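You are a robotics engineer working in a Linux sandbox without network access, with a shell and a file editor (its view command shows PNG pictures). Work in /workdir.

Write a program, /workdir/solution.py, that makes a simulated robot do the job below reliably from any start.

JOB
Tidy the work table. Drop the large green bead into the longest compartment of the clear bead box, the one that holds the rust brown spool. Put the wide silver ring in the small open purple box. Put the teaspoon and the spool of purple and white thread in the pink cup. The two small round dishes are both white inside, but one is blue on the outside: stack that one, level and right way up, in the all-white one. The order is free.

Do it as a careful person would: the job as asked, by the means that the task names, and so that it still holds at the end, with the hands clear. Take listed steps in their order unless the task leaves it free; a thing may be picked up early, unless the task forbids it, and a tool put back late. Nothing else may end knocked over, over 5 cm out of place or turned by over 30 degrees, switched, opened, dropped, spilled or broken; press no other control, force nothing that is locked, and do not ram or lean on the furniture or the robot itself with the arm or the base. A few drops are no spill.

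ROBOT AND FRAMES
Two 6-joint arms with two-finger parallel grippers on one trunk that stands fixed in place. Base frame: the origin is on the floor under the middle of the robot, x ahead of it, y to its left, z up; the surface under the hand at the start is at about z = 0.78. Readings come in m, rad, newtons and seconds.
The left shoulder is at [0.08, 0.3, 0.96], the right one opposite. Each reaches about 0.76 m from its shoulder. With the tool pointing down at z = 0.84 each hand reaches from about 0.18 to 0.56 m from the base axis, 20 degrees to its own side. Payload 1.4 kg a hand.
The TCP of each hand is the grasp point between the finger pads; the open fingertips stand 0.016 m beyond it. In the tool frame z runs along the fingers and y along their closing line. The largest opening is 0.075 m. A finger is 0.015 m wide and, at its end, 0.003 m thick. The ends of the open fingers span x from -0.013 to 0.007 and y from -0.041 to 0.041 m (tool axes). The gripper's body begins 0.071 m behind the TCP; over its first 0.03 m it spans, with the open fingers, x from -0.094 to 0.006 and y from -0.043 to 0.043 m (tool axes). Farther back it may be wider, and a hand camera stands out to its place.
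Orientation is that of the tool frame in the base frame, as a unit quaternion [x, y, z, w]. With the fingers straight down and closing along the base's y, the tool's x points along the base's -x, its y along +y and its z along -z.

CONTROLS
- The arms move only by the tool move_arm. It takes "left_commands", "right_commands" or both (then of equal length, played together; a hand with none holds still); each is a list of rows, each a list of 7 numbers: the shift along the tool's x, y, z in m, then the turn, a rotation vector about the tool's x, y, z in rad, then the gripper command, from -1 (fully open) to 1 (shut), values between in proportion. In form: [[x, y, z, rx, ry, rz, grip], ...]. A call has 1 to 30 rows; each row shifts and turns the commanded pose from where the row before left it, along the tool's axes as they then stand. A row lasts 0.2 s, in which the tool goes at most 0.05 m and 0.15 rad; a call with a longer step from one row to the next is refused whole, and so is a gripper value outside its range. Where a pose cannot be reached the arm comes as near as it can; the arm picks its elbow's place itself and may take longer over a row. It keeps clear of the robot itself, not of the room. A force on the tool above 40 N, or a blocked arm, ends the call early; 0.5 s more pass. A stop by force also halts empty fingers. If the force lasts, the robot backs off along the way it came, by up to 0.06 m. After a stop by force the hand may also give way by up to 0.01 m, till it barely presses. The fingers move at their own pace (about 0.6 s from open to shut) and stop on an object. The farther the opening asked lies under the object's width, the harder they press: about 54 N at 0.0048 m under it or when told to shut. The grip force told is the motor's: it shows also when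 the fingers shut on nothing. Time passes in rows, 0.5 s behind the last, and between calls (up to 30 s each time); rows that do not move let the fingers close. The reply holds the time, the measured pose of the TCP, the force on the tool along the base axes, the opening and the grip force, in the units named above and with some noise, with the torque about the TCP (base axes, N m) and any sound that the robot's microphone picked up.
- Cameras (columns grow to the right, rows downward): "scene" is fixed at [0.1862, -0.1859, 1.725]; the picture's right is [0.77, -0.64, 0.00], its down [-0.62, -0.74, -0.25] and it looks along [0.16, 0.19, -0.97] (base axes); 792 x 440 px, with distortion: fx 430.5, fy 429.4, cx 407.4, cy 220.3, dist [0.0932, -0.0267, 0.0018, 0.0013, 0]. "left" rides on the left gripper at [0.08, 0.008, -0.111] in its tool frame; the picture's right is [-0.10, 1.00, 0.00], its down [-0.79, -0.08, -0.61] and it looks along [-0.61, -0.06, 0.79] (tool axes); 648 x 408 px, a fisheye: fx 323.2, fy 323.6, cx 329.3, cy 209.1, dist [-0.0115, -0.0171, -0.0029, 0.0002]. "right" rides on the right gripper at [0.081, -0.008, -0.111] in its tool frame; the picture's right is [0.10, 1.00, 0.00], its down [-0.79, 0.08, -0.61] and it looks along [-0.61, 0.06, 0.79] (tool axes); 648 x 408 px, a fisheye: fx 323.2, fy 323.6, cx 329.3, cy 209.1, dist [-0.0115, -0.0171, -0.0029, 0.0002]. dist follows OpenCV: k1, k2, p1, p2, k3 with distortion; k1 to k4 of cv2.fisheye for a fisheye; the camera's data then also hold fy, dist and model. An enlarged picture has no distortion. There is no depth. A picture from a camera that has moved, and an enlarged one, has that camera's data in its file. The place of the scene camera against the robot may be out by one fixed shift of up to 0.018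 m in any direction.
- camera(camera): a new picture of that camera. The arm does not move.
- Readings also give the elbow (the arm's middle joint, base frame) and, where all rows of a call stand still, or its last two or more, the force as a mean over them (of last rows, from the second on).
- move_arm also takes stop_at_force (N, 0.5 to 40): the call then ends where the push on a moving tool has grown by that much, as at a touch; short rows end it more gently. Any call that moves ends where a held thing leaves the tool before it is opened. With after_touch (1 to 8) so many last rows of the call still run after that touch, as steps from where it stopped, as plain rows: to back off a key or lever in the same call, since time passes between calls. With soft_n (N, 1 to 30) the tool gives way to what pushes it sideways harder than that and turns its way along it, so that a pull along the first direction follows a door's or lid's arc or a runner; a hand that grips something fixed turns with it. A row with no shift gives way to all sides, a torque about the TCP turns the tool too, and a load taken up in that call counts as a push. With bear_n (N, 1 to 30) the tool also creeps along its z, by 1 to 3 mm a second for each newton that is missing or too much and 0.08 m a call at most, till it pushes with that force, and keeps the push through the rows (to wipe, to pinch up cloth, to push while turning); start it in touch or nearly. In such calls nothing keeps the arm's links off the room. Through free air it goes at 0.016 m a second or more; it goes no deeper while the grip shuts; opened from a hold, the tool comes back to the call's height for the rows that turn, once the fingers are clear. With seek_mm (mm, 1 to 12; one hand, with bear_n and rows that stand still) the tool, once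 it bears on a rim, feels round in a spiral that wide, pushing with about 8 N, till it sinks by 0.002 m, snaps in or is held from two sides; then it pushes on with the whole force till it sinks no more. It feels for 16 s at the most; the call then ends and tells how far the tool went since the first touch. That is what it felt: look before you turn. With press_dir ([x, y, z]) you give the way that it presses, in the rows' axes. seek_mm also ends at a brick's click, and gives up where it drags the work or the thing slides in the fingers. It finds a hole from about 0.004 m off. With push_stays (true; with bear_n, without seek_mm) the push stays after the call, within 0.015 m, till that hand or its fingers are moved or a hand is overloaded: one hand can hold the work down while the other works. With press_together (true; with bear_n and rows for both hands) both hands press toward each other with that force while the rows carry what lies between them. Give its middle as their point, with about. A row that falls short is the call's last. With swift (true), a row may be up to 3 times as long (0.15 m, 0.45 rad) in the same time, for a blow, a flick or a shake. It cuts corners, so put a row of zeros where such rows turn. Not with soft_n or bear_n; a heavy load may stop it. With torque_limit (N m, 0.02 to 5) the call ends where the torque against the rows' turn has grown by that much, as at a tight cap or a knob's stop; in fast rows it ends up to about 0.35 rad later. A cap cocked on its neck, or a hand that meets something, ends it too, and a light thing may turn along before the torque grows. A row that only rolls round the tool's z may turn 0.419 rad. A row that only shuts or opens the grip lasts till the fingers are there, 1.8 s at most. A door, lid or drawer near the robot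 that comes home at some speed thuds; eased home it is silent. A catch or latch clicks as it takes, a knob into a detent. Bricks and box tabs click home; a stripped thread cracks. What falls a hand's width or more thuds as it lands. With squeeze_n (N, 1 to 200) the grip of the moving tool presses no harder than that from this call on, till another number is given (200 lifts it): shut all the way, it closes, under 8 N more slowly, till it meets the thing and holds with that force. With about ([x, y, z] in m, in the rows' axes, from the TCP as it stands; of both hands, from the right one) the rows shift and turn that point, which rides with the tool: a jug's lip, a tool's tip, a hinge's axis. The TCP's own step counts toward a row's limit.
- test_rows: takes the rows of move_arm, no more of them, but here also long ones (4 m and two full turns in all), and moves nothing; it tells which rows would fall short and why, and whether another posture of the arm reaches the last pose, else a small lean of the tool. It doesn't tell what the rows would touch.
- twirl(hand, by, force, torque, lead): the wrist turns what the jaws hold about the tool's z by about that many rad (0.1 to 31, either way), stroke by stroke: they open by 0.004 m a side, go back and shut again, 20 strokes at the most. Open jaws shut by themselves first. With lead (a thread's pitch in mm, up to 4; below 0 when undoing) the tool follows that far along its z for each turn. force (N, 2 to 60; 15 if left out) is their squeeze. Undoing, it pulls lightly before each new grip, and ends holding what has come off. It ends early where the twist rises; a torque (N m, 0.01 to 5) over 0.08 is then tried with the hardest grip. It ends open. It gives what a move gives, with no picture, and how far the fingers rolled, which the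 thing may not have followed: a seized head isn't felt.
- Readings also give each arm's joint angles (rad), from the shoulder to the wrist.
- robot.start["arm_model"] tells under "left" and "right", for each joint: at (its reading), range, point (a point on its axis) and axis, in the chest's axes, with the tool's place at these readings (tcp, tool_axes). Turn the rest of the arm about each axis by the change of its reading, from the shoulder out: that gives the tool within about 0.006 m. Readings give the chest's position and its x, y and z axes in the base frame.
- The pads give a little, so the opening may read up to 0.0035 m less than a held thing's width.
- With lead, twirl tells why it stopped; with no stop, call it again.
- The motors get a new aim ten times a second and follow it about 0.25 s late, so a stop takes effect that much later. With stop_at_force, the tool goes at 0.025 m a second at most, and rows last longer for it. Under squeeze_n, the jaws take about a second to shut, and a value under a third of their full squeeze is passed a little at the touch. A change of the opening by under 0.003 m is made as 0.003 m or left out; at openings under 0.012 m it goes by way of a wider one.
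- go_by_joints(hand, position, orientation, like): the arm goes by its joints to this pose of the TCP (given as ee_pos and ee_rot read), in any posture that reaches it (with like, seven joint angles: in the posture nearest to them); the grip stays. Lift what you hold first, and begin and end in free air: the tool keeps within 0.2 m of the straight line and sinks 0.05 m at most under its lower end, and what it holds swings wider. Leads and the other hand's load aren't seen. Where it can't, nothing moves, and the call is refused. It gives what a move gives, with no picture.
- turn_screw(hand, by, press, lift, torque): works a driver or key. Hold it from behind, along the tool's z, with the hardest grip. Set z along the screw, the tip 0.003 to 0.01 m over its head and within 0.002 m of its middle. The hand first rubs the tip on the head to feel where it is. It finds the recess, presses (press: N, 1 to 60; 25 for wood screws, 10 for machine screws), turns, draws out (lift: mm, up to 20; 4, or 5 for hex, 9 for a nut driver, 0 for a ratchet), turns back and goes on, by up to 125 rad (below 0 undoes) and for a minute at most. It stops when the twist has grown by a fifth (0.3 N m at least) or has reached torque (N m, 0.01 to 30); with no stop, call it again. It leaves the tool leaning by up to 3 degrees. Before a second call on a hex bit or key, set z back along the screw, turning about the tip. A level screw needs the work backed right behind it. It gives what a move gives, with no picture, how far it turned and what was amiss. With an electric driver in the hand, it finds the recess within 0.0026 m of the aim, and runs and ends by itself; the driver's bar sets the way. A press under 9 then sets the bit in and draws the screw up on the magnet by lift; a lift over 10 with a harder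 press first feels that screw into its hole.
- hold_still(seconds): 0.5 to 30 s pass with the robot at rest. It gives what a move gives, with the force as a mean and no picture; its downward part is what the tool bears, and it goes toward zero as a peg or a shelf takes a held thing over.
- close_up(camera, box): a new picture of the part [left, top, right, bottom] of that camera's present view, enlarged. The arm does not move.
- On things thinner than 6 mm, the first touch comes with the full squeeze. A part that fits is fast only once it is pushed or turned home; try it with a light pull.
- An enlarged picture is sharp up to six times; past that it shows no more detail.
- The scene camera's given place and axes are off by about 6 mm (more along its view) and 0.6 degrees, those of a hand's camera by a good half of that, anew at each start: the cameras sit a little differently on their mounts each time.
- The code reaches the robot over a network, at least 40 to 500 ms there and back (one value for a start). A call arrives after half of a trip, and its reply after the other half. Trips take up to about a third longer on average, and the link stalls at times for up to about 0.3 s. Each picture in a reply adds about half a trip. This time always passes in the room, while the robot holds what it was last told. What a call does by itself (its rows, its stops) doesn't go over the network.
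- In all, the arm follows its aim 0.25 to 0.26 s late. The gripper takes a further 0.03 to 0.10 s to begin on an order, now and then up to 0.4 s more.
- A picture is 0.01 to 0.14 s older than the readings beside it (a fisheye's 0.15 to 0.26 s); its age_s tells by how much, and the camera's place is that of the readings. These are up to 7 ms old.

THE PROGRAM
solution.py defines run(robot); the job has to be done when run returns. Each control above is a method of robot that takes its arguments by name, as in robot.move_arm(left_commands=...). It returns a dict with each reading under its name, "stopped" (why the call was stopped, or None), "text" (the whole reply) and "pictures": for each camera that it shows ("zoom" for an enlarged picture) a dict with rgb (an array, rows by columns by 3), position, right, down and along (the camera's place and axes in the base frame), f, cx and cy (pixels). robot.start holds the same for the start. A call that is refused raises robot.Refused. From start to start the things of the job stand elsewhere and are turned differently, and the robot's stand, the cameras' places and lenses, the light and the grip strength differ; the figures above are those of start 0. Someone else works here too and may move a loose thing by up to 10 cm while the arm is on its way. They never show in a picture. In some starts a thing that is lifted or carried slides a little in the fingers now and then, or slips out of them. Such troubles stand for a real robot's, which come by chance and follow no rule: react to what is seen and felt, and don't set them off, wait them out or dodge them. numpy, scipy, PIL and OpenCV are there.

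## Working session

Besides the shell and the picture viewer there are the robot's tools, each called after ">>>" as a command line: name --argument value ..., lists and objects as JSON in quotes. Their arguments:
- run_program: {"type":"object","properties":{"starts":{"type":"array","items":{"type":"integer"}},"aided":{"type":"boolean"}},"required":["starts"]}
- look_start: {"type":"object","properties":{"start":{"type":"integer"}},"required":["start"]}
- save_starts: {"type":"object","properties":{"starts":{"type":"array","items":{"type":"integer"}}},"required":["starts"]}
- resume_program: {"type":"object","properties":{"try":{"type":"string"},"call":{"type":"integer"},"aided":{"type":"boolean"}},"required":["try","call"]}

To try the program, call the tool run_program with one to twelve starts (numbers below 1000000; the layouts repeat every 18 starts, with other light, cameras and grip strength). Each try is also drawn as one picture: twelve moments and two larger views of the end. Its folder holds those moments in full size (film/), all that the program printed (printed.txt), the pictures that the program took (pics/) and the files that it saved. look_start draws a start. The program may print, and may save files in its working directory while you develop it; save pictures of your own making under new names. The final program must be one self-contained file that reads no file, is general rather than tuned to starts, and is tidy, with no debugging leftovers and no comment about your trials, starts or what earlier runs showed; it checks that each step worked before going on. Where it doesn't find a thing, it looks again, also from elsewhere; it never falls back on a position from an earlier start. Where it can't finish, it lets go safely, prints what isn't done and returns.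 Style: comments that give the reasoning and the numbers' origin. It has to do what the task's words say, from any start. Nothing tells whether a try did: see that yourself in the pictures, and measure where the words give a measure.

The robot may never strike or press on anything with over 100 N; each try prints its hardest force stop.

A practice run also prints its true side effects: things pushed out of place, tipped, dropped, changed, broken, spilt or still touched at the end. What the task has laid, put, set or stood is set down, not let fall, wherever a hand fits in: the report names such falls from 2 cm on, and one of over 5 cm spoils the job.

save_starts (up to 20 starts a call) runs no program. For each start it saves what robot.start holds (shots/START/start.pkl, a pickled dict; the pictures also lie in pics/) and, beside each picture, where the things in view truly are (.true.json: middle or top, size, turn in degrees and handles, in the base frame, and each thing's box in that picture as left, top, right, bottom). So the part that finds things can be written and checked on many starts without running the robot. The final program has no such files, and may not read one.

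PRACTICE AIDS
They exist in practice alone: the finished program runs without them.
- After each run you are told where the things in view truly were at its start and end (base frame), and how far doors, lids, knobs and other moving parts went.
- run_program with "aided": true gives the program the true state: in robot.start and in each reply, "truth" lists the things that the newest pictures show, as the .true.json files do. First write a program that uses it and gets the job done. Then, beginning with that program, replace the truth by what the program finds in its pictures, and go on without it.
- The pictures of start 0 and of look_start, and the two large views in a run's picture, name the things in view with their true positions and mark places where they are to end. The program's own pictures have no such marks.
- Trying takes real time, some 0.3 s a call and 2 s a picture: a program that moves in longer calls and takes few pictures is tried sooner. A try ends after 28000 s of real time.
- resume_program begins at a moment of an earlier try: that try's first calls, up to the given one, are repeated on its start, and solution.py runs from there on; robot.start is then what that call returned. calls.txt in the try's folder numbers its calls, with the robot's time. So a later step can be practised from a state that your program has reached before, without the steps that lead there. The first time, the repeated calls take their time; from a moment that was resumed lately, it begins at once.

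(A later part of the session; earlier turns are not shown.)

```bash
cd /workdir; cat src/d_bench.py
```

```text
# ------------------------------------------------------------------ the bench

# Poses of the left hand as (x, y, z, heading, tilt, roll), in degrees; the right hand takes
# their mirror images. They show the whole reach and turn every joint, 0.18 m over the table.
SURVEY = [(0.40, 0.30, 0.97, 0, 0, 0), (0.42, 0.30, 0.96, 90, 0, 0), (0.29, 0.30, 0.99, 0, 0, 0),
          (0.45, 0.32, 1.02, 10, 20, 0), (0.56, 0.17, 1.02, -10, 35, 0), (0.60, 0.13, 1.00, -20, 40, 90),
          (0.45, 0.10, 1.00, -25, 20, 0), (0.50, 0.08, 1.00, -25, 25, -90), (0.42, 0.14, 0.98, -100, 22, 0),
          (0.38, 0.28, 0.96, -110, 0, 0), (0.27, 0.12, 0.99, -25, 0, 0)]
PARKED = (0.25, 0.52, 0.98, 40, 0, 0)
# The beam that carries the arms, and their feet on it.
TRUNK = blocks(([-0.2, -0.38, 0.7], [0.14, 0.38, 0.89]),
               *[([-0.02, y - 0.06, 0.8], [0.13, y + 0.06, 1.0]) for y in (-0.3, 0.3)])
CAMERA_SEAT = np.array([0.08, 0.0, -0.111])
VOXEL, CLUTTER_HEIGHT = 0.01, 0.13


def posture(arm, x, y, z, heading, tilt, roll):
    """The true angles at which the arm reads this pose, mirrored for the right arm."""
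    axes = tool_axes(rad(arm.sign * heading), rad(tilt), rad(arm.sign * roll))
    return arm.kin.solve(np.array([x, arm.sign * y, z]) + arm.kin.shift, axes) + arm.zeros


def in_base(tcps, axes, points):
    """Points given in tool axes, for each of many poses."""
    return tcps[:, None] + points @ np.swapaxes(axes, 1, 2)


def arm_balls(arm, postures):
    """Middles and radii of balls that fill the hand behind its fingers, and the links."""
    elbow, wrist, hub, tcps, axes = arm.kin.chain(postures)
    links = [hub, (hub + wrist) / 2] + [wrist + part * (elbow - wrist) for part in np.linspace(0, 1, 6)]
    return (np.concatenate([in_base(tcps, axes, HAND_BALLS[:, :3]), np.stack(links, 1)], 1),
            np.append(HAND_BALLS[:, 3], [0.045] * len(links)))


def both_fingers(opening):
    depths = np.array([TIP, 0.01, 0.003, -0.005, -0.013, -0.024, -0.035, -0.048, -0.06])
    return np.concatenate([finger_points(opening, side, depths) for side in (-1, 1)])


class Bench:
    """The two arms and what they know of the table."""

    def __init__(self, robot):
        readings = dict(robot.start)
        self.arms = [Arm(robot, name, readings) for name in ("left", "right")]
        self.things = {}            # what stands on the table, by name
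        self.placed = set()         # the names of those that lie in their goals
        self.mat = self.scale = None    # the slabs; the scale is the one under a raised dish
        self.clutter = None         # distance to all else, on a grid

    def other(self, arm):
        return self.arms[arm is self.arms[0]]

    def besides(self, *names):
        """All known things but these, with what the hands hold."""
        held = [arm.carried() for arm in self.arms if arm.held]
        return [thing for thing in [*self.things.values(), *held] if thing.name not in names]

    def loose(self, besides):
        """The names of the things that stand by themselves on the table and are large enough to be in the way."""
        hidden = {"white dish"} if "blue dish" in self.placed else set()
        return {"cup", "purple box", "spool", "white dish", "blue dish"} & set(self.things) - self.placed - hidden - {besides}

    def ground(self, points):
        """The height of what a thing would lie on at these points."""
        height = np.full(points.shape[:-1], TABLE)
        for slab in filter(None, (self.mat, self.scale)):
            height[slab.beside(points) < 0] = slab.middle[2]
        return height

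    # ---- the first look round

    def survey(self):
        views = []
        for arm in self.arms:
            tcp, axes = arm.pose
            arm.follow(arm.straight_path(np.array([tcp[0], tcp[1], max(tcp[2], 0.96)]), axes), 0.15)
        for arm in self.arms:
            for pose in SURVEY:
                arm.follow(joint_path(arm.intended, posture(arm, *pose)))
                views.append(arm.look())
            arm.follow(joint_path(arm.intended, posture(arm, *PARKED)))
        if calibrate(self.arms, views) < 300:
            print("Little of the table's grain could be matched; the arms may be some millimetres out.")
        self.take_stock(views)

    def take_stock(self, views):
        self.mat = Slab("mat", views, MAT)
        self.arms[0].grain = self.arms[1].grain = Grain(views, self.mat)
        for name in ("cup", "purple box", "bead box", "bead", "spool"):
            self.search(name, views)
        self.tell_dishes_apart(views)
        for name in ("spoon", "ring"):      # bare metal last, when its look-alikes are known
            self.search(name, views)
        self.map_clutter(views)

    def search(self, name, views, round_about=None):
        """Look for a thing in these views, all over or within the 0.1 m that it may
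        have been moved from a point. True if it was found."""
        low, high = (REACH_LOW, REACH_HIGH) if round_about is None else (round_about[:2] - 0.125, round_about[:2] + 0.125)
        found = candidates(name, views, low, high, self.ground, self.besides(name))
        if found:
            self.things[name] = found[0]
        return bool(found)

    def tell_dishes_apart(self, views):
        """Find the two white rims, at whatever height, and see which has a blue wall under it."""
        others, rims = self.besides("white dish", "blue dish"), []
        for guess in likely_places("blue dish", views, REACH_LOW, REACH_HIGH, lambda points: TABLE + 0.015, others, 5):
            rim = fit(guess, best_views(guess, views), ANY_WAY[:3], others)
            if rim.contrast > FAIR and abs(rim.position[2] - TABLE - 0.02) < 0.04:
                rims.append(rim)
        for rim in sorted(rims, key=lambda rim: -rim.contrast)[:2]:
            whole, shares = Thing("white dish", rim.position, rim.axes), np.zeros(2)
            for view in views:
                wall = cv2.erode(whole.silhouette(view, "white") & ~rim.silhouette(view, "white") & view.clear,
                                 np.ones((3, 3), np.uint8))
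                shares += (view.colour("navy") * wall).sum(), (view.colour("white") * wall).sum()
            dish = rim if shares[0] > shares[1] else whole
            if dish.name not in self.things:
                if dish.position[2] > TABLE + 0.012 and self.scale is None:
                    self.scale = Slab("black", views, dish.position[2], dish)
                dish.position[2] = self.ground(dish.position)
                self.things[dish.name] = fit(dish, best_views(dish, views), dish.level_ways, others)

    def map_clutter(self, views):
        """Space is free where a view sees through it to the table or to a known thing.
        All other space counts as taken, up to the height of the tallest clutter."""
        level_points = plane_points(REACH_LOW, REACH_HIGH, VOXEL, TABLE)
        layers = np.arange(0, CLUTTER_HEIGHT + 0.05, VOXEL)
        points = (level_points[:, :, None] + layers[:, None] * UP).reshape(len(level_points), -1, 3)
        free = np.zeros(points.shape[:2])
        for view in views:
            bare = np.maximum(view.colour("wood") + view.colour("mat"), 0)
            for thing in self.things.values():
                for colour in thing.shape.layers:
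                    bare = np.maximum(bare, cv2.dilate(thing.silhouette(view, colour), np.ones((7, 7), np.uint8)))
            if self.scale is not None:
                bare = np.maximum(bare, view.covered([self.scale.middle + block_edges(0, [*self.scale.half, 0]) @ self.scale.axes.T]))
            # Closing takes out studs, seams and the fringes between colours.
            bare = cv2.morphologyEx(bare, cv2.MORPH_CLOSE, np.ones((7, 7), np.uint8)) * view.clear
            free += view.sample(bare, points) > 0.7
        free = (free > 0).reshape(*level_points.shape[:2], -1) | (layers > CLUTTER_HEIGHT)
        taken = ~np.maximum.accumulate(free, axis=2)        # nothing floats
        taken[:, :, :2] = False                             # papers and the like are no obstacle to the hand's bulk
        self.clutter = distance_transform_edt(~taken) * VOXEL - VOXEL / 2

    # ---- keeping clear

    def distance(self, points, skip=()):
        """From points to the nearest thing or clutter; farther than 0.05 m is not told apart."""
        nearest = np.full(points.shape[:-1], 0.1)
        low = points[..., 2] < TABLE + CLUTTER_HEIGHT + 0.05
        points = points[low]
        some = map_coordinates(self.clutter, ((points - [*REACH_LOW, TABLE]) / VOXEL).T, order=1, mode="nearest")
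        if self.scale is not None:
            some = np.minimum(some, np.maximum(points[:, 2] - self.scale.middle[2], self.scale.beside(points)))
        for thing in self.things.values():
            if thing.name not in skip:
                near = ((points - thing.middle) ** 2).sum(1) < (thing.shape.radius + 0.07) ** 2
                some[near] = np.minimum(some[near], thing.distance(points[near]))
        nearest[low] = some
        return nearest

    def clearances(self, arm, postures, opening, skip=()):
        """For each posture the room round the fingers (which may touch the table), and round the rest."""
        fingers = self.distance(in_base(*arm.kin.pose(postures), both_fingers(opening)), skip).min(1)
        balls, radii = arm_balls(arm, postures)
        room = np.minimum(self.distance(balls, skip), balls[..., 2] - TABLE)
        room[:, :len(HAND_BALLS)] = np.minimum(room, TRUNK(balls))[:, :len(HAND_BALLS)]
        other = self.other(arm)
        theirs, their_radii = arm_balls(other, other.angles[None])
        tips = in_base(*other.kin.pose(other.angles[None]), np.array([[0.0, 0.0, 0.0], [-0.02, 0.0, -0.04]]))
        theirs, their_radii = np.concatenate([theirs[0], tips[0]]), np.append(their_radii, [0.05, 0.05])
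        apart = (cdist(balls.reshape(-1, 3), theirs) - their_radii).min(1).reshape(room.shape) - 0.04
        return fingers, (np.minimum(room, apart) - radii).min(1)

    def load_clearance(self, arm, held, postures, skip=()):
        points = in_base(*arm.kin.pose(postures), held.at(held.shape.points))
        return np.minimum(self.distance(points, skip), points[..., 2] - TABLE).min(1)

    def travel(self, arm, goal):
        """Go to a posture by the lowest way that keeps well clear of everything."""
        def raised(q, part):        # toward a posture with the hand 0.27 m over the table
            return q + part * (np.array([q[0], 0.35, 1.15, 1.1, q[4], q[5]]) - q)

        start, ways = arm.intended, []
        for first, second in [(0, 0), (0.2, 0.2), (0.5, 0.1), (0.1, 0.5), (0.5, 0.5), (1, 0.4), (0.4, 1), (1, 1)]:
            stops = [start, raised(start, first), raised(goal, second), goal]
            path = np.concatenate([joint_path(a, b) for a, b in zip(stops, stops[1:])])
            fingers, rest = self.clearances(arm, path, arm.opening)
            tips = arm.kin.pose(path)[0][:, 2] - TIP - TABLE
            room = np.min([fingers, rest, tips] + ([self.load_clearance(arm, arm.held, path)] if arm.held else []), 0)
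            # The soft arm cuts corners by a centimetre or two; the ends have the room they have.
            way = np.cumsum(np.linalg.norm(np.diff(arm.kin.pose(path)[0], axis=0, prepend=arm.kin.pose(start)[0][None]), axis=1))
            wanted = np.minimum(0.025, np.minimum(room[0] + 0.2 * way, room[-1] + 0.2 * (way[-1] - way)) - 0.003)
            ways.append(((room - wanted).min(), path))
            if ways[-1][0] >= 0:
                break
        shortfall, path = max(ways, key=lambda way: way[0])
        if shortfall < -0.015:
            raise Setback(f"the {arm.name} arm finds no clear way")
        arm.follow(path, 0.15 if arm.held else 0.22)

    def park(self, arm):
        """True if the arm had to move."""
        away = np.abs(arm.intended - posture(arm, *PARKED)).max() > 0.05
        if away:
            self.travel(arm, posture(arm, *PARKED))
        return away

    # ---- looking again

    def viewpoint(self, arm, point, elevation, not_along=()):
        """Score and posture for a look at a point from about this elevation, past the
        other hand, and from another side than the directions not_along."""
        heading, tilt, roll, aside, far = grid(
            rad(np.arange(-180, 180, 20)), rad([0, 12, 25, 38, 50]), rad(np.arange(-180, 180, 30)), [-0.4, 0, 0.4], [0.22, 0.3])
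        axes = tool_axes(heading, tilt, roll)
        # Some 18 degrees under the picture's top edge the point is clear of the fingers.
        ray = apply(axes, unit(np.stack([np.full_like(aside, -0.33), aside, np.ones_like(aside)], -1)))
        postures = arm.kin.solve(point - far[:, None] * ray - axes @ CAMERA_SEAT, axes)
        score = -10 * np.abs(np.arcsin(-ray[:, 2]) - elevation) - 15 * far - 2 * np.abs(aside)
        for direction in not_along:
            score -= 8 * np.maximum(unit(ray[:, :2]) @ unit(direction[:2] + 1e-9), 0) ** 2
        score -= 0.5 * np.nan_to_num(np.abs(postures - arm.intended)).max(1)
        balls, radii = arm_balls(self.other(arm), self.other(arm).angles[None])
        between = np.clip(ray @ (point - balls[0]).T, 0, far[:, None])
        score -= 10 * (np.linalg.norm(point - between[..., None] * ray[:, None] - balls, axis=-1) < radii + 0.025).any(1)
        best = np.flatnonzero(arm.slack(postures) > 0.12)
        best = best[np.argsort(-score[best])[:600]]
        fingers, rest = self.clearances(arm, postures[best], arm.opening)
        best = best[(fingers > 0.035) & (rest > 0.03) & (arm.kin.pose(postures[best])[0][:, 2] > TABLE + 0.1)]
        return (score[best[0]], postures[best[0]]) if len(best) else (-np.inf, None)

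    def look(self, arm):
        """A view without the pixels that the other hand's fingers may hide."""
        view, other = arm.look(), self.other(arm)
        tcp, axes = other.pose
        if np.linalg.norm(tcp - view.position) < 0.4 and view.sees(tcp[None, None]):
            view.clear &= ~view.covered([tcp + part @ axes.T for part in finger_slices(other.opening)])
        return view

    def look_at(self, point, elevation, arms, not_along=()):
        """A view of a point by the better placed of these arms, in a list; empty if none can get there."""
        plans = [(*self.viewpoint(arm, point, elevation, not_along), arm) for arm in arms]
        _, goal, arm = max(plans, key=lambda plan: plan[0], default=(0, None, None))
        if goal is None:
            return []
        self.travel(arm, goal)
        return [self.look(arm)]

    def look_round(self, point, elevations):
        """Views of a point by the free hands, each from another side. Yields all so far after each."""
        views, free = [], [arm for arm in self.arms if not arm.held]
        for elevation in elevations:
            sides = [point - view.position for view in views[-2:] if np.linalg.norm((point - view.position)[:2]) > 0.08]
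            views = views + self.look_at(point, elevation, free, sides)
            yield views

    def follow_up(self, name, views):
        """Bring a thing's place up to date from fresh views. False if they do not show it."""
        old = self.things[name]
        new = fit(old, views, old.level_ways, self.besides(name))
        if name == "bead box" and len(views) < 3:
            # It has no sharp outline: a view or two tell whether it has stayed, but not finely where it is.
            return new.contrast > FAIR and np.linalg.norm(new.position - old.position) < 0.02
        if new.contrast > FAIR and new.seen > 0.4 and (new.contrast > SURE or apart(old, new) < 0.005):
            self.things[name] = new
            return True
        return self.search(name, views, old.position)

    def notice_changes(self, views, names):
        """Follow up those of these things that ought to show plainly in the views and do not."""
        for name in names:
            weights = [telling(view, self.besides(name)) for view in views]
            thing = judged(self.things[name], views, weights)
            if thing.seen > 0.7 and thing.contrast < 0.3 and max(view.sharpness(thing.middle) for view in views) > 0.5:
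                found = candidates(name, views, thing.position[:2] - 0.125, thing.position[:2] + 0.125, self.ground, self.besides(name))
                if found and found[0].contrast > SURE:
                    self.things[name] = found[0]

    def find_again(self, name):
        """Look for a thing from above where it was last, then from elsewhere, then all over the table."""
        for arm in self.arms:
            self.park(arm)
        views = []
        if name in self.things:
            for views in self.look_round(self.things[name].middle, (1.4, 1.0, 1.0)):
                if len(views) > 1 and self.follow_up(name, views):
                    return
        for arm in self.arms:
            if not arm.held:
                self.park(self.other(arm))
                for pose in SURVEY[2::2]:
                    self.travel(arm, posture(arm, *pose))
                    views.append(self.look(arm))
                if self.search(name, views):
                    return
        raise Setback(f"the {name} is nowhere to be seen")
```

```bash
cd /workdir; cat src/e_jobs.py; cat src/f_work.py
```

```text
# ------------------------------------------------------------------ the five jobs

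HEADINGS = rad(np.arange(-180, 180, 15))


class Options:
    """Tool poses to choose from. Costs are reckoned in millimetres of lost clearance.
    The hand starts from the pose plus come, and leaves to the pose plus go."""

    def __init__(self, tcps, axes, cost, come, go=None):
        self.tcps, self.axes, self.cost = tcps, axes, cost
        self.come = np.broadcast_to(come, tcps.shape)
        self.go = self.come if go is None else np.broadcast_to(go, tcps.shape)

    def __getitem__(self, index):
        return Options(*(values[index] for values in (self.tcps, self.axes, self.cost, self.come, self.go)))


def pinch(points, axes, depth):
    """The TCPs that bring these points between the pads, with the fingers' lowest corner depth below."""
    x, z = grid(np.arange(-0.03, 0.0061, 0.001), np.arange(TIP - 0.025, TIP + 1e-6, 0.001))
    pad = np.stack([x, 0 * x, z], -1)[x >= np.interp(-z, -FINGER[:, 0], FINGER[:, 1]) - 1e-6]
    heights = axes[:, 2] @ pad.T
    heights -= heights.min(1, keepdims=True) + depth
    weights = np.exp(-(heights / 0.0012) ** 2 - ((pad - [0, 0, TIP]) ** 2).sum(1) / 0.02 ** 2)
    return points - apply(axes, weights @ pad / weights.sum(1, keepdims=True))


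def lowered(held, axes, own_point, places, floor):
    """The TCPs that bring a point of the held thing over these places, and its lowest point to floor."""
    tcps = places - axes @ held.at(own_point)
    tcps[:, 2] = floor - (axes[:, 2] @ held.at(held.shape.points).T).min(1)
    return tcps


def hanging(direction, heading, lean, aside):
    """Tool axes that point a direction of the tool's x-z plane down, with the fingers toward
    heading; its upper end then leans back toward the hand by lean, and sideways by aside."""
    tilt = np.arctan2(direction[0], direction[2])
    heading = heading + np.pi * (tilt < 0)
    return turn(aside[:, None] * level(heading)) @ tool_axes(heading, tilt - np.sign(tilt) * lean)


def room_in_cup(cup, points):
    """How far inside the cup's wall these points are; ample for those above its rim."""
    own = cup.own(points)
    inside = np.interp(own[..., 2], [CUP_FLOOR, CUP_HEIGHT], CUP_INSIDE) - np.hypot(own[..., 0], own[..., 1])
    return np.where(own[..., 2] < CUP_HEIGHT + 0.01, inside, 1.0).min(-1)


class Job:
    """One thing and where it goes."""
    name = goal = None
    opening = width = None      # fingers apart on the way in; least and most reading on the thing
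    squeeze = 25                # newtons
    slides = ()                 # the ways (tool axes) in which it can move in the fingers so that it matters
    in_goal = ()                # what else may already be there
    elevations = (1.4, 0.9, 0.9)    # of the looks that check the outcome

    def grasps(self, thing):
        raise NotImplementedError

    def places(self, bench, held):
        raise NotImplementedError

    def way_down(self, place):
        """Where the hand stops on its way to the place, from that place."""
        return [0.6 * place.come, 0.2 * place.come]

    def sees_goal(self, bench, views):
        return bench.follow_up(self.goal, views)

    def resting(self, bench, views):
        """The thing as these views show it in its goal; None if it is not rightly there."""
        raise NotImplementedError


class BeadJob(Job):
    name, goal, opening, width = "bead", "bead box", 0.036, (0.009, 0.021)

    def grasps(self, thing):
        heading, tilt = grid(HEADINGS, rad([-24, -12, 0, 12, 24, 34]))
        axes = tool_axes(heading, tilt)
        return Options(pinch(thing.middle, axes, 0.006), axes, 6 * np.abs(tilt), 0.06 * UP)

    def places(self, bench, held):
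        """As deep in the free half of the compartment as the fingers fit. The box is far off,
        so the hand leans over its front rows."""
        case = bench.things[self.goal]
        heading, tilt, roll, along, fall = grid(rad(np.arange(-60, 61, 15)), rad(np.arange(20, 71, 7)),
                                                rad(np.arange(-120, 121, 20)), [0.04, 0.065], np.arange(0.012, 0.046, 0.004))
        axes = tool_axes(heading, tilt, roll)
        places = case.at(np.stack([along, np.full_like(along, CELL_Y), 0 * along], -1))
        tcps = lowered(held, axes, held.shape.middle, places, case.position[2] + 0.002 + fall)
        return Options(tcps, axes, 500 * fall + 60 * np.abs(along - 0.06), 0.045 * UP - 0.02 * axes[:, :, 2])

    def resting(self, bench, views):
        case = bench.things[self.goal]
        floor = case.at(np.array([0.06, CELL_Y, 0.002]))
        for thing in candidates(self.name, views, floor[:2] - 0.07, floor[:2] + 0.07, lambda points: floor[2], []):
            x, y, _ = case.own(thing.middle)
            if abs(y - CELL_Y) < CELL_HALF and abs(x) < CASE_HALF[0]:
                return thing
        return None


class RingJob(Job):
    name, goal, opening, width = "ring", "purple box", 0.047, (0.022, 0.032)

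    def grasps(self, thing):
        # The ring is 6 mm high, so the fingertips are sent 1.5 mm into the table, to touch it for sure.
        heading, tilt = grid(HEADINGS, rad([-24, -12, 0, 12, 24, 34]))
        axes = tool_axes(heading, tilt)
        return Options(pinch(thing.middle, axes, 0.003) - 0.0015 * UP, axes, 10 * np.abs(tilt), 0.06 * UP)

    def places(self, bench, held):
        box = bench.things[self.goal]
        heading, tilt, roll, fall = grid(HEADINGS, rad([0, 12, 24, 34]), rad(np.arange(-180, 180, 45)), [0.005, 0.008, 0.012, 0.016])
        axes = tool_axes(heading, tilt, roll)
        slant = np.arccos(np.clip(axes[:, 2] @ held.axes[:, 2], -1, 1))
        tcps = lowered(held, axes, held.shape.middle, box.position, box.position[2] + BOX_FLOOR + fall)
        return Options(tcps, axes, 1200 * fall + 10 * slant, 0.06 * UP)

    def resting(self, bench, views):
        box = bench.things[self.goal]
        floor = box.at(BOX_FLOOR * UP)
        for thing in candidates(self.name, views, floor[:2] - 0.04, floor[:2] + 0.04, lambda points: floor[2], []):
            if np.abs(box.own(thing.middle)[:2]).max() < 0.035:
                return thing
        return None


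class DishJob(Job):
    """The dish is wider than the fingers open, so it is pinched by its wall, one finger in it and one under it."""
    name, goal, opening, width, squeeze = "blue dish", "white dish", 0.017, (0.0008, 0.015), 45
    slides = ANY_WAY
    SLOPE = rad(42)
    NESTED = 0.011              # how much higher it stands in the other dish

    def grasps(self, thing):
        heading, roll = grid(rad(np.arange(-180, 180, 7.5)), rad([-90, 90]))
        axes = tool_axes(heading, np.pi / 2 - self.SLOPE, roll)
        rim = thing.at(0.0225 * UP) - 0.0535 * level(heading)
        # The pads widen toward -x, so their middle is 4 mm that way.
        return Options(rim + axes @ [0.004, 0, -0.004], axes, 0 * heading, -0.05 * axes[:, :, 2], 0.04 * UP)

    def places(self, bench, held):
        under = bench.things[self.goal]
        axes = turn(rad(np.arange(-180, 180, 7.5))[:, None] * UP) @ held.axes.T
        tcps = under.position + (self.NESTED + 0.003) * UP - axes @ held.position
        return Options(tcps, axes, np.zeros(len(axes)), 0.05 * UP, -0.04 * axes[:, :, 2])

    def sees_goal(self, bench, views):
        """The upper dish hides the lower one, so the stack is known by its rim's height."""
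        old = bench.things[self.goal].position
        for rim in candidates(self.name, views, old[:2] - 0.125, old[:2] + 0.125, lambda points: old[2] + self.NESTED, []):
            rim = fit(rim, views, ANY_WAY[:3])
            if rim.contrast > SURE and abs(rim.position[2] - old[2] - self.NESTED) < 0.005:
                if np.linalg.norm((rim.position - old)[:2]) > 0.02:
                    bench.things[self.goal] = Thing(self.goal, rim.position - self.NESTED * UP, np.eye(3))
                return True
        return bench.follow_up(self.goal, views)

    def resting(self, bench, views):
        under = bench.things[self.goal]
        thing = fit(Thing(self.name, under.position + self.NESTED * UP, np.eye(3)), views, ANY_WAY[:5])
        off = thing.position - under.position - self.NESTED * UP
        level_enough = thing.axes[2, 2] > np.cos(rad(5))
        return thing if thing.contrast > SURE and level_enough and np.hypot(*off[:2]) < 0.012 and abs(off[2]) < 0.005 else None


class SpoolJob(Job):
    """The spool is longer than the cup is wide. It is taken near one end with the fingers slanting
    along it, so that it can be stood up in the cup without the hand lying flat."""
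    name, goal, opening, width = "spool", "cup", 0.056, (0.03, 0.042)
    slides = ANY_WAY[[0, 2, 4]]
    elevations = (1.0, 1.0, 1.0)    # from straight above one looks through its core

    def grasps(self, thing):
        end, from_middle, tilt, aside = grid([-1, 1], [0.025, 0.031], rad([-34, -27, -20, 25, 33, 40]), rad([-20, -10, 0, 10, 20]))
        toward = end[:, None] * thing.axes[:, 0]        # from the fingers to the end that goes down
        axes = turn(aside[:, None] * toward) @ tool_axes(heading_of(toward) + np.pi * (tilt < 0), tilt)
        tcps = pinch(thing.middle - from_middle[:, None] * toward, axes, 0.010)
        return Options(tcps, axes, 10 * np.abs(aside) + 300 * (from_middle - 0.025), 0.065 * UP)

    def places(self, bench, held):
        cup = bench.things[self.goal]
        end = np.sign(held.axes[:, 0] @ (held.middle - [0, 0, TIP / 2]))
        heading, lean, aside, fall = grid(HEADINGS, rad([-6, 0, 6, 12]), rad([-8, 0, 8]), [0.003, 0.007, 0.012, 0.018, 0.026, 0.035])
        axes = hanging(end * held.axes[:, 0], heading, lean, aside)
        foot = held.shape.middle + [end * SPOOL_HALF, 0, 0]
        tcps = lowered(held, axes, foot, cup.position, cup.position[2] + CUP_FLOOR + fall)
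        room = room_in_cup(cup, in_base(tcps, axes, held.at(held.shape.points)))
        cost = 700 * fall + 30 * np.hypot(lean, aside) + 3000 * np.maximum(0.003 - room, 0)
        return Options(tcps, axes, cost, (CUP_HEIGHT + 0.015 - fall)[:, None] * UP, 0.06 * UP)[room > 0]

    def resting(self, bench, views):
        """Its top stands out of the cup; its foot is as nearly under that as the wall allows."""
        cup = bench.things[self.goal]
        guesses = [Thing("spool's top", cup.at(np.array([x, y, CUP_FLOOR + 2 * SPOOL_HALF])), np.eye(3))
                   for x, y in zip(*grid(*[np.arange(-0.03, 0.031, 0.0075)] * 2))]
        top = best_fit(guesses, views, ANY_WAY[:3], [])
        x, y, z = cup.own(top.position)
        if top.contrast < FAIR or np.hypot(x, y) > 0.036 or not 0.085 < z < 0.11:
            return None
        foot = cup.at(np.array([x, y, 0]) * min(1, 0.007 / (np.hypot(x, y) + 1e-9)) + CUP_FLOOR * UP)
        along = unit(top.position - foot)
        axes = turn(heading_of(along) * UP) @ turn([0, -np.arcsin(along[2]), 0])
        return Thing(self.name, top.position - axes @ [SPOOL_HALF, 0, SPOOL_RADIUS], axes)


class SpoonJob(Job):
    """The spoon goes in bowl first beside the spool, and is held slantwise like it."""
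    name, goal, opening, width = "spoon", "cup", 0.028, (0.002, 0.013)
    slides = ANY_WAY[[0, 2, 4]]
    in_goal = ("spool",)
    elevations = (0.8, 0.8, 1.2)
    POINT = np.array([0.07, 0, 0.011])      # the bowl's tip

    def grasps(self, thing):
        along, tilt, aside = grid([-0.018, -0.026, -0.034], rad([-34, -27, -20, -10, 10, 20, 30, 38]), rad([-10, 0, 10]))
        toward = thing.axes[:, 0]
        axes = turn(aside[:, None] * toward) @ tool_axes(heading_of(toward) + np.pi * (tilt < 0), tilt)
        points = thing.at(np.stack([along, 0 * along, np.full_like(along, 0.005)], -1))
        return Options(pinch(points, axes, 0.005) - 0.001 * UP, axes, 25 * np.abs(aside) - 150 * along, 0.06 * UP)

    def places(self, bench, held):
        """The bowl goes down by the wall, beyond the spool (side 1) or on the hand's side of it."""
        cup, spool = bench.things[self.goal], bench.things.get("spool")
        heading, lean, side, fall = grid(HEADINGS, rad([-10, -5, 0, 5, 10, 15]), [-1, 1], [0.012, 0.018, 0.026, 0.035])
        axes = hanging(held.axes[:, 0], heading, lean, 0 * lean)
        outward = side[:, None] * level(heading)
        # The bowl is 9 mm deep, and its middle 23 mm from its tip.
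        radius = np.interp(CUP_FLOOR + fall + 0.023, [CUP_FLOOR, CUP_HEIGHT], CUP_INSIDE) - 0.009
        tcps = lowered(held, axes, np.array([0.047, 0, 0.007]), cup.position + radius[:, None] * outward, cup.position[2] + CUP_FLOOR + fall)
        cost = 400 * fall + 3 * (side < 0)
        if spool is not None and room_in_cup(cup, spool.middle[None]) > 0:
            # Where the spool leans, and where the handle would push its top aside, is the worse side.
            edge = outward @ (spool.at(np.array([SPOOL_HALF, 0, SPOOL_RADIUS])) - cup.position) + SPOOL_RADIUS
            cost += 500 * (edge - SPOOL_RADIUS) + 500 * np.maximum(edge - radius + 0.06 * np.tan(side * lean), 0)
        tips = ((tcps + axes @ held.at(self.POINT) - cup.position) * outward).sum(1)
        come = (2 * SPOOL_HALF + 0.015 - fall)[:, None] * UP + (CUP_INSIDE[1] - 0.004 - tips)[:, None] * outward
        return Options(tcps, axes, cost, come, 0.06 * UP - 0.03 * axes[:, :, 2])

    def way_down(self, place):
        """The point passes the spool's top far out, and only then, just over the rim, comes inward."""
        low = place.come - 0.028 * UP
        return [low, low * [0.25, 0.25, 1] - 0.004 * UP, 0.4 * low * [0, 0, 1]]

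    def resting(self, bench, views):
        cup, guesses = bench.things[self.goal], []
        for heading, lean, back in zip(*grid(HEADINGS, rad([10, 20, 30, 40]), [-0.015, 0.0, 0.018])):
            axes = turn(heading * UP) @ turn([0, np.pi / 2 + lean, 0])
            tip = cup.at((CUP_FLOOR + 0.003) * UP) + back * level(heading)
            guesses.append(Thing(self.name, tip - axes @ [0.07, 0, 0.012], axes))
        thing = best_fit(guesses, views, ANY_WAY[:5], bench.besides(self.name))
        return thing if thing.contrast > 0.3 and room_in_cup(cup, thing.at(BOWL).mean(0)[None]) < 0.04 else None


# Small things first; the spool before the spoon, which then fills the gap that is left.
JOBS = [BeadJob(), RingJob(), DishJob(), SpoolJob(), SpoonJob()]


# ------------------------------------------------------------------ taking and putting

def rate(bench, arm, options, opening, skip=(), held=None, held_skip=()):
    """A score for each option: room round the hand and in the joints, less its cost."""
    offsets = [0 * options.come, 0.35 * options.come, options.come, options.go]
    postures = [arm.kin.solve(options.tcps + offset, options.axes) for offset in offsets]
    slack = np.min([arm.slack(q) for q in postures], 0)
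    plain = np.where(slack > 0.04, 25 * np.minimum(slack, 0.22) - options.cost, -np.inf)
    scores = np.full(len(plain), -np.inf)
    order = np.argsort(-plain)[:np.isfinite(plain).sum()]
    for first in range(0, len(order), 300):
        some = order[first:first + 300]
        if plain[some[0]] < scores.max() - 8:   # the rest could hardly catch up
            break
        fingers, rest = np.full(len(some), 0.008), np.full(len(some), 0.025)
        for q in postures:
            now = bench.clearances(arm, q[some], opening, skip)
            fingers, rest = np.minimum(fingers, now[0]), np.minimum(rest, now[1])
            if held is not None:
                rest = np.minimum(rest, 0.006 + bench.load_clearance(arm, held, q[some], held_skip) * 4)
            keep = (fingers > 0.0015) & (rest > 0.004)
            some, fingers, rest = some[keep], fingers[keep], rest[keep]
            if not len(some):
                break
        scores[some] = plain[some] + 1200 * (fingers - 0.008) + 500 * (rest - 0.025)
    return scores


def plan_place(bench, arm, job, held, stay=False):
    """The best pose to let go in, and its score. With stay, one near the present pose is preferred."""
    options = job.places(bench, held)
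    if stay:
        options.cost = options.cost + 8 * np.linalg.norm(turn_between(arm.pose[1], options.axes), axis=1)
    # The dish's lower finger has to go right down to the other dish's wall.
    skip = (job.name, job.goal) if isinstance(job, DishJob) else (job.name,)
    scores = rate(bench, arm, options, job.width[1] + 0.006, skip, held, (job.name, job.goal, *job.in_goal))
    return (scores.max(), options[scores.argmax()]) if np.isfinite(scores).any() else (-np.inf, None)


def plan_grasp(bench, job):
    """The arm and grasp that do best for both taking the thing and putting it down."""
    thing, plans = bench.things[job.name], []
    options = job.grasps(thing)
    for arm in bench.arms:
        scores, tried = rate(bench, arm, options, job.opening, (job.name,)), []
        for k in np.argsort(-scores)[:np.isfinite(scores).sum()]:
            held = thing.into(options.tcps[k], options.axes[k])
            # Grasps that hold the thing alike would be put down alike.
            mark = np.append(held.axes[:, 0 if thing.shape.period else 2] * 0.03, held.middle)
            if len(tried) < 10 and all(np.linalg.norm(mark - earlier) > 0.003 for earlier in tried):
                tried.append(mark)
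                plans.append((scores[k] + plan_place(bench, arm, job, held)[0], arm, options[k]))
    score, arm, grasp = max(plans, key=lambda plan: plan[0], default=(-np.inf, None, None))
    if not np.isfinite(score):
        raise Setback(f"no hand can take the {job.name} to its place from where it lies")
    return arm, grasp


def grips(arm, job):
    return job.width[0] < arm.opening < job.width[1]


def check_grip(arm, job):
    if not grips(arm, job):
        raise Setback(f"the {job.name} is not in the fingers")


def moved_since(bench, before):
    return any(apart(before[name], thing) > 0.01 for name, thing in bench.things.items() if name in before)


def take(bench, job):
    """Take the job's thing and lift it. Returns the arm that holds it."""
    for _ in range(4):
        for arm in bench.arms:
            bench.park(arm)
        arm, grasp = plan_grasp(bench, job)
        before = dict(bench.things)
        arm.set_opening(job.opening)
        bench.travel(arm, arm.kin.solve(grasp.tcps + grasp.come, grasp.axes))
        views = [arm.look()]
        bench.notice_changes(views, bench.loose(job.name))
        if not bench.follow_up(job.name, views):
            bench.find_again(job.name)
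        elif not moved_since(bench, before):
            break
    else:
        raise Setback(f"the {job.name} does not stay where it is seen")
    planned = before[job.name]

    def aim():      # the grasp moves along with the thing
        now = bench.things[job.name]
        swing = turn(((heading_of(now.axes[:, 0]) - heading_of(planned.axes[:, 0]) + np.pi / 2) % np.pi - np.pi / 2) * UP)
        return now.middle + swing @ (grasp.tcps - planned.middle), swing @ grasp.axes

    tcp, axes = aim()
    arm.way_out = tcp + grasp.come
    arm.slide(tcp + 0.7 * grasp.come, axes)
    arm.slide(tcp + 0.4 * grasp.come, axes)
    arm.settle(0.003)
    if not bench.follow_up(job.name, [arm.look()]) or apart(planned, bench.things[job.name]) > 0.015:
        raise Setback(f"the {job.name} is not where it was")
    tcp, axes = aim()
    arm.slide(tcp + 0.15 * grasp.come, axes, 0.04)
    arm.settle(0.002)
    arm.slide(tcp, axes, 0.03)
    arm.settle(0.0012, 3, 0.004)
    arm.set_opening(0.0, job.squeeze)
    check_grip(arm, job)
    # Closing centres the thing between the pads; only its height in them is as the arm stands.
    arm.held = bench.things.pop(job.name).into(np.array([*tcp[:2], arm.pose[0][2]]), axes)
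    arm.taken_at, arm.way_out = (tcp, axes), tcp + grasp.go
    arm.come_out()
    check_grip(arm, job)
    return arm


def put(bench, arm, job):
    """Carry the held thing to its goal, see how both stand, and set it down."""
    watcher = bench.other(arm)
    for attempt in range(6):
        score, place = plan_place(bench, arm, job, arm.held, attempt > 0)
        over = None if place is None else place.tcps + place.come
        if attempt and over is not None and np.linalg.norm(over - arm.pose[0]) < 0.025 and np.linalg.norm(turn_between(arm.pose[1], place.axes)) < 0.3:
            break
        if bench.park(watcher):     # it may have stood in the way of a better pose
            continue
        if place is None:
            raise Setback(f"the {job.name} cannot be put down as it is held")
        bench.travel(arm, arm.kin.solve(over, place.axes))
        arm.settle(0.004)
        check_grip(arm, job)
        views = [arm.look()]
        if len(job.slides):     # its own camera sees the held thing end on, so the other hand looks from the side
            ahead = place.axes[:, 2]
            views += bench.look_at((arm.carried().middle + bench.things[job.goal].middle) / 2, 0.6, [watcher], [ahead, -ahead])
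        if not see_before_putting(bench, arm, job, views):
            bench.find_again(job.goal)
    else:
        raise Setback(f"the {job.goal} does not stay where it is seen")
    arm.way_out = over
    for offset in [place.come, *job.way_down(place)]:
        arm.slide(place.tcps + offset, place.axes, 0.04)
        arm.settle(0.002, 3, 0.012)
    arm.slide(place.tcps, speed=0.03)
    arm.settle(0.002, 2, 0.003)
    check_grip(arm, job)
    DEVLOOK(bench, arm, job)
    let_go(bench, arm, place.tcps + place.go)


def let_go(bench, arm, way_out):
    arm.set_opening(arm.opening + 0.009)
    bench.things[arm.held.name], arm.held, arm.way_out = arm.carried(), None, way_out
    arm.come_out()


def see_before_putting(bench, arm, job, views):
    """Bring the goal, its neighbours and the hold on the thing up to date. False if the goal is not seen."""
    if len(job.slides):
        tcp, axes = arm.pose
        ways = np.hstack([job.slides[:, :3] @ axes.T, job.slides[:, 3:] @ axes.T])
        thing = fit(arm.carried(), views, ways, bench.besides(job.name))
        if thing.contrast > FAIR:
            arm.held = thing.into(tcp, axes)
    bench.notice_changes(views, bench.loose(job.goal))
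    return bench.follow_up(job.goal, views)


def is_done(bench, job):
    """Look from two sides, and from a third if in doubt, whether the job's thing rests in its goal."""
    for _ in range(2):
        seen = False
        for views in bench.look_round(bench.things[job.goal].middle, job.elevations):
            seen = len(views) > 1 and job.sees_goal(bench, views)
            thing = job.resting(bench, views) if seen else None
            if thing is not None:
                bench.things[job.name] = thing
                bench.placed.add(job.name)
                return True
        if seen:
            break
        bench.find_again(job.goal)
    bench.placed.discard(job.name)
    return False


def recover(bench, job):
    """After a setback: take the hands out, and set down what one still holds where it was taken."""
    for arm in bench.arms:
        if arm.held and not grips(arm, job):
            below = arm.carried().middle
            below[2] = bench.ground(below)
            bench.things[job.name], arm.held = Thing(job.name, below, np.eye(3)), None
        if not arm.held and arm.asked_opening == 0:
            arm.set_opening(job.opening)
        arm.come_out()
        if arm.held:
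            tcp, axes = arm.taken_at
            bench.park(bench.other(arm))
            bench.travel(arm, arm.kin.solve(tcp + 0.05 * UP, axes))
            arm.slide(tcp + 0.003 * UP, speed=0.04)
            arm.settle(0.002, 2, 0.006)
            let_go(bench, arm, tcp - 0.05 * axes[:, 2])


def do(bench, job):
    """Up to four goes at one job. True once it is seen to be done."""
    for attempt in range(4):
        try:
            if job.goal not in bench.things:
                bench.find_again(job.goal)
            if attempt or job.name not in bench.things:
                bench.find_again(job.name)
            put(bench, take(bench, job), job)
            if is_done(bench, job):
                return True
            print(f"The {job.name} does not rest in the {job.goal}.")
        except Setback as setback:
            print(f"Setback: {setback}.")
            recover(bench, job)
    return False


def run(robot):
    bench = Bench(robot)
    bench.survey()
    undone = [job for job in JOBS if not do(bench, job)]
    for arm in bench.arms:
        bench.park(arm)
    print("Not done:", [job.name for job in undone])
```

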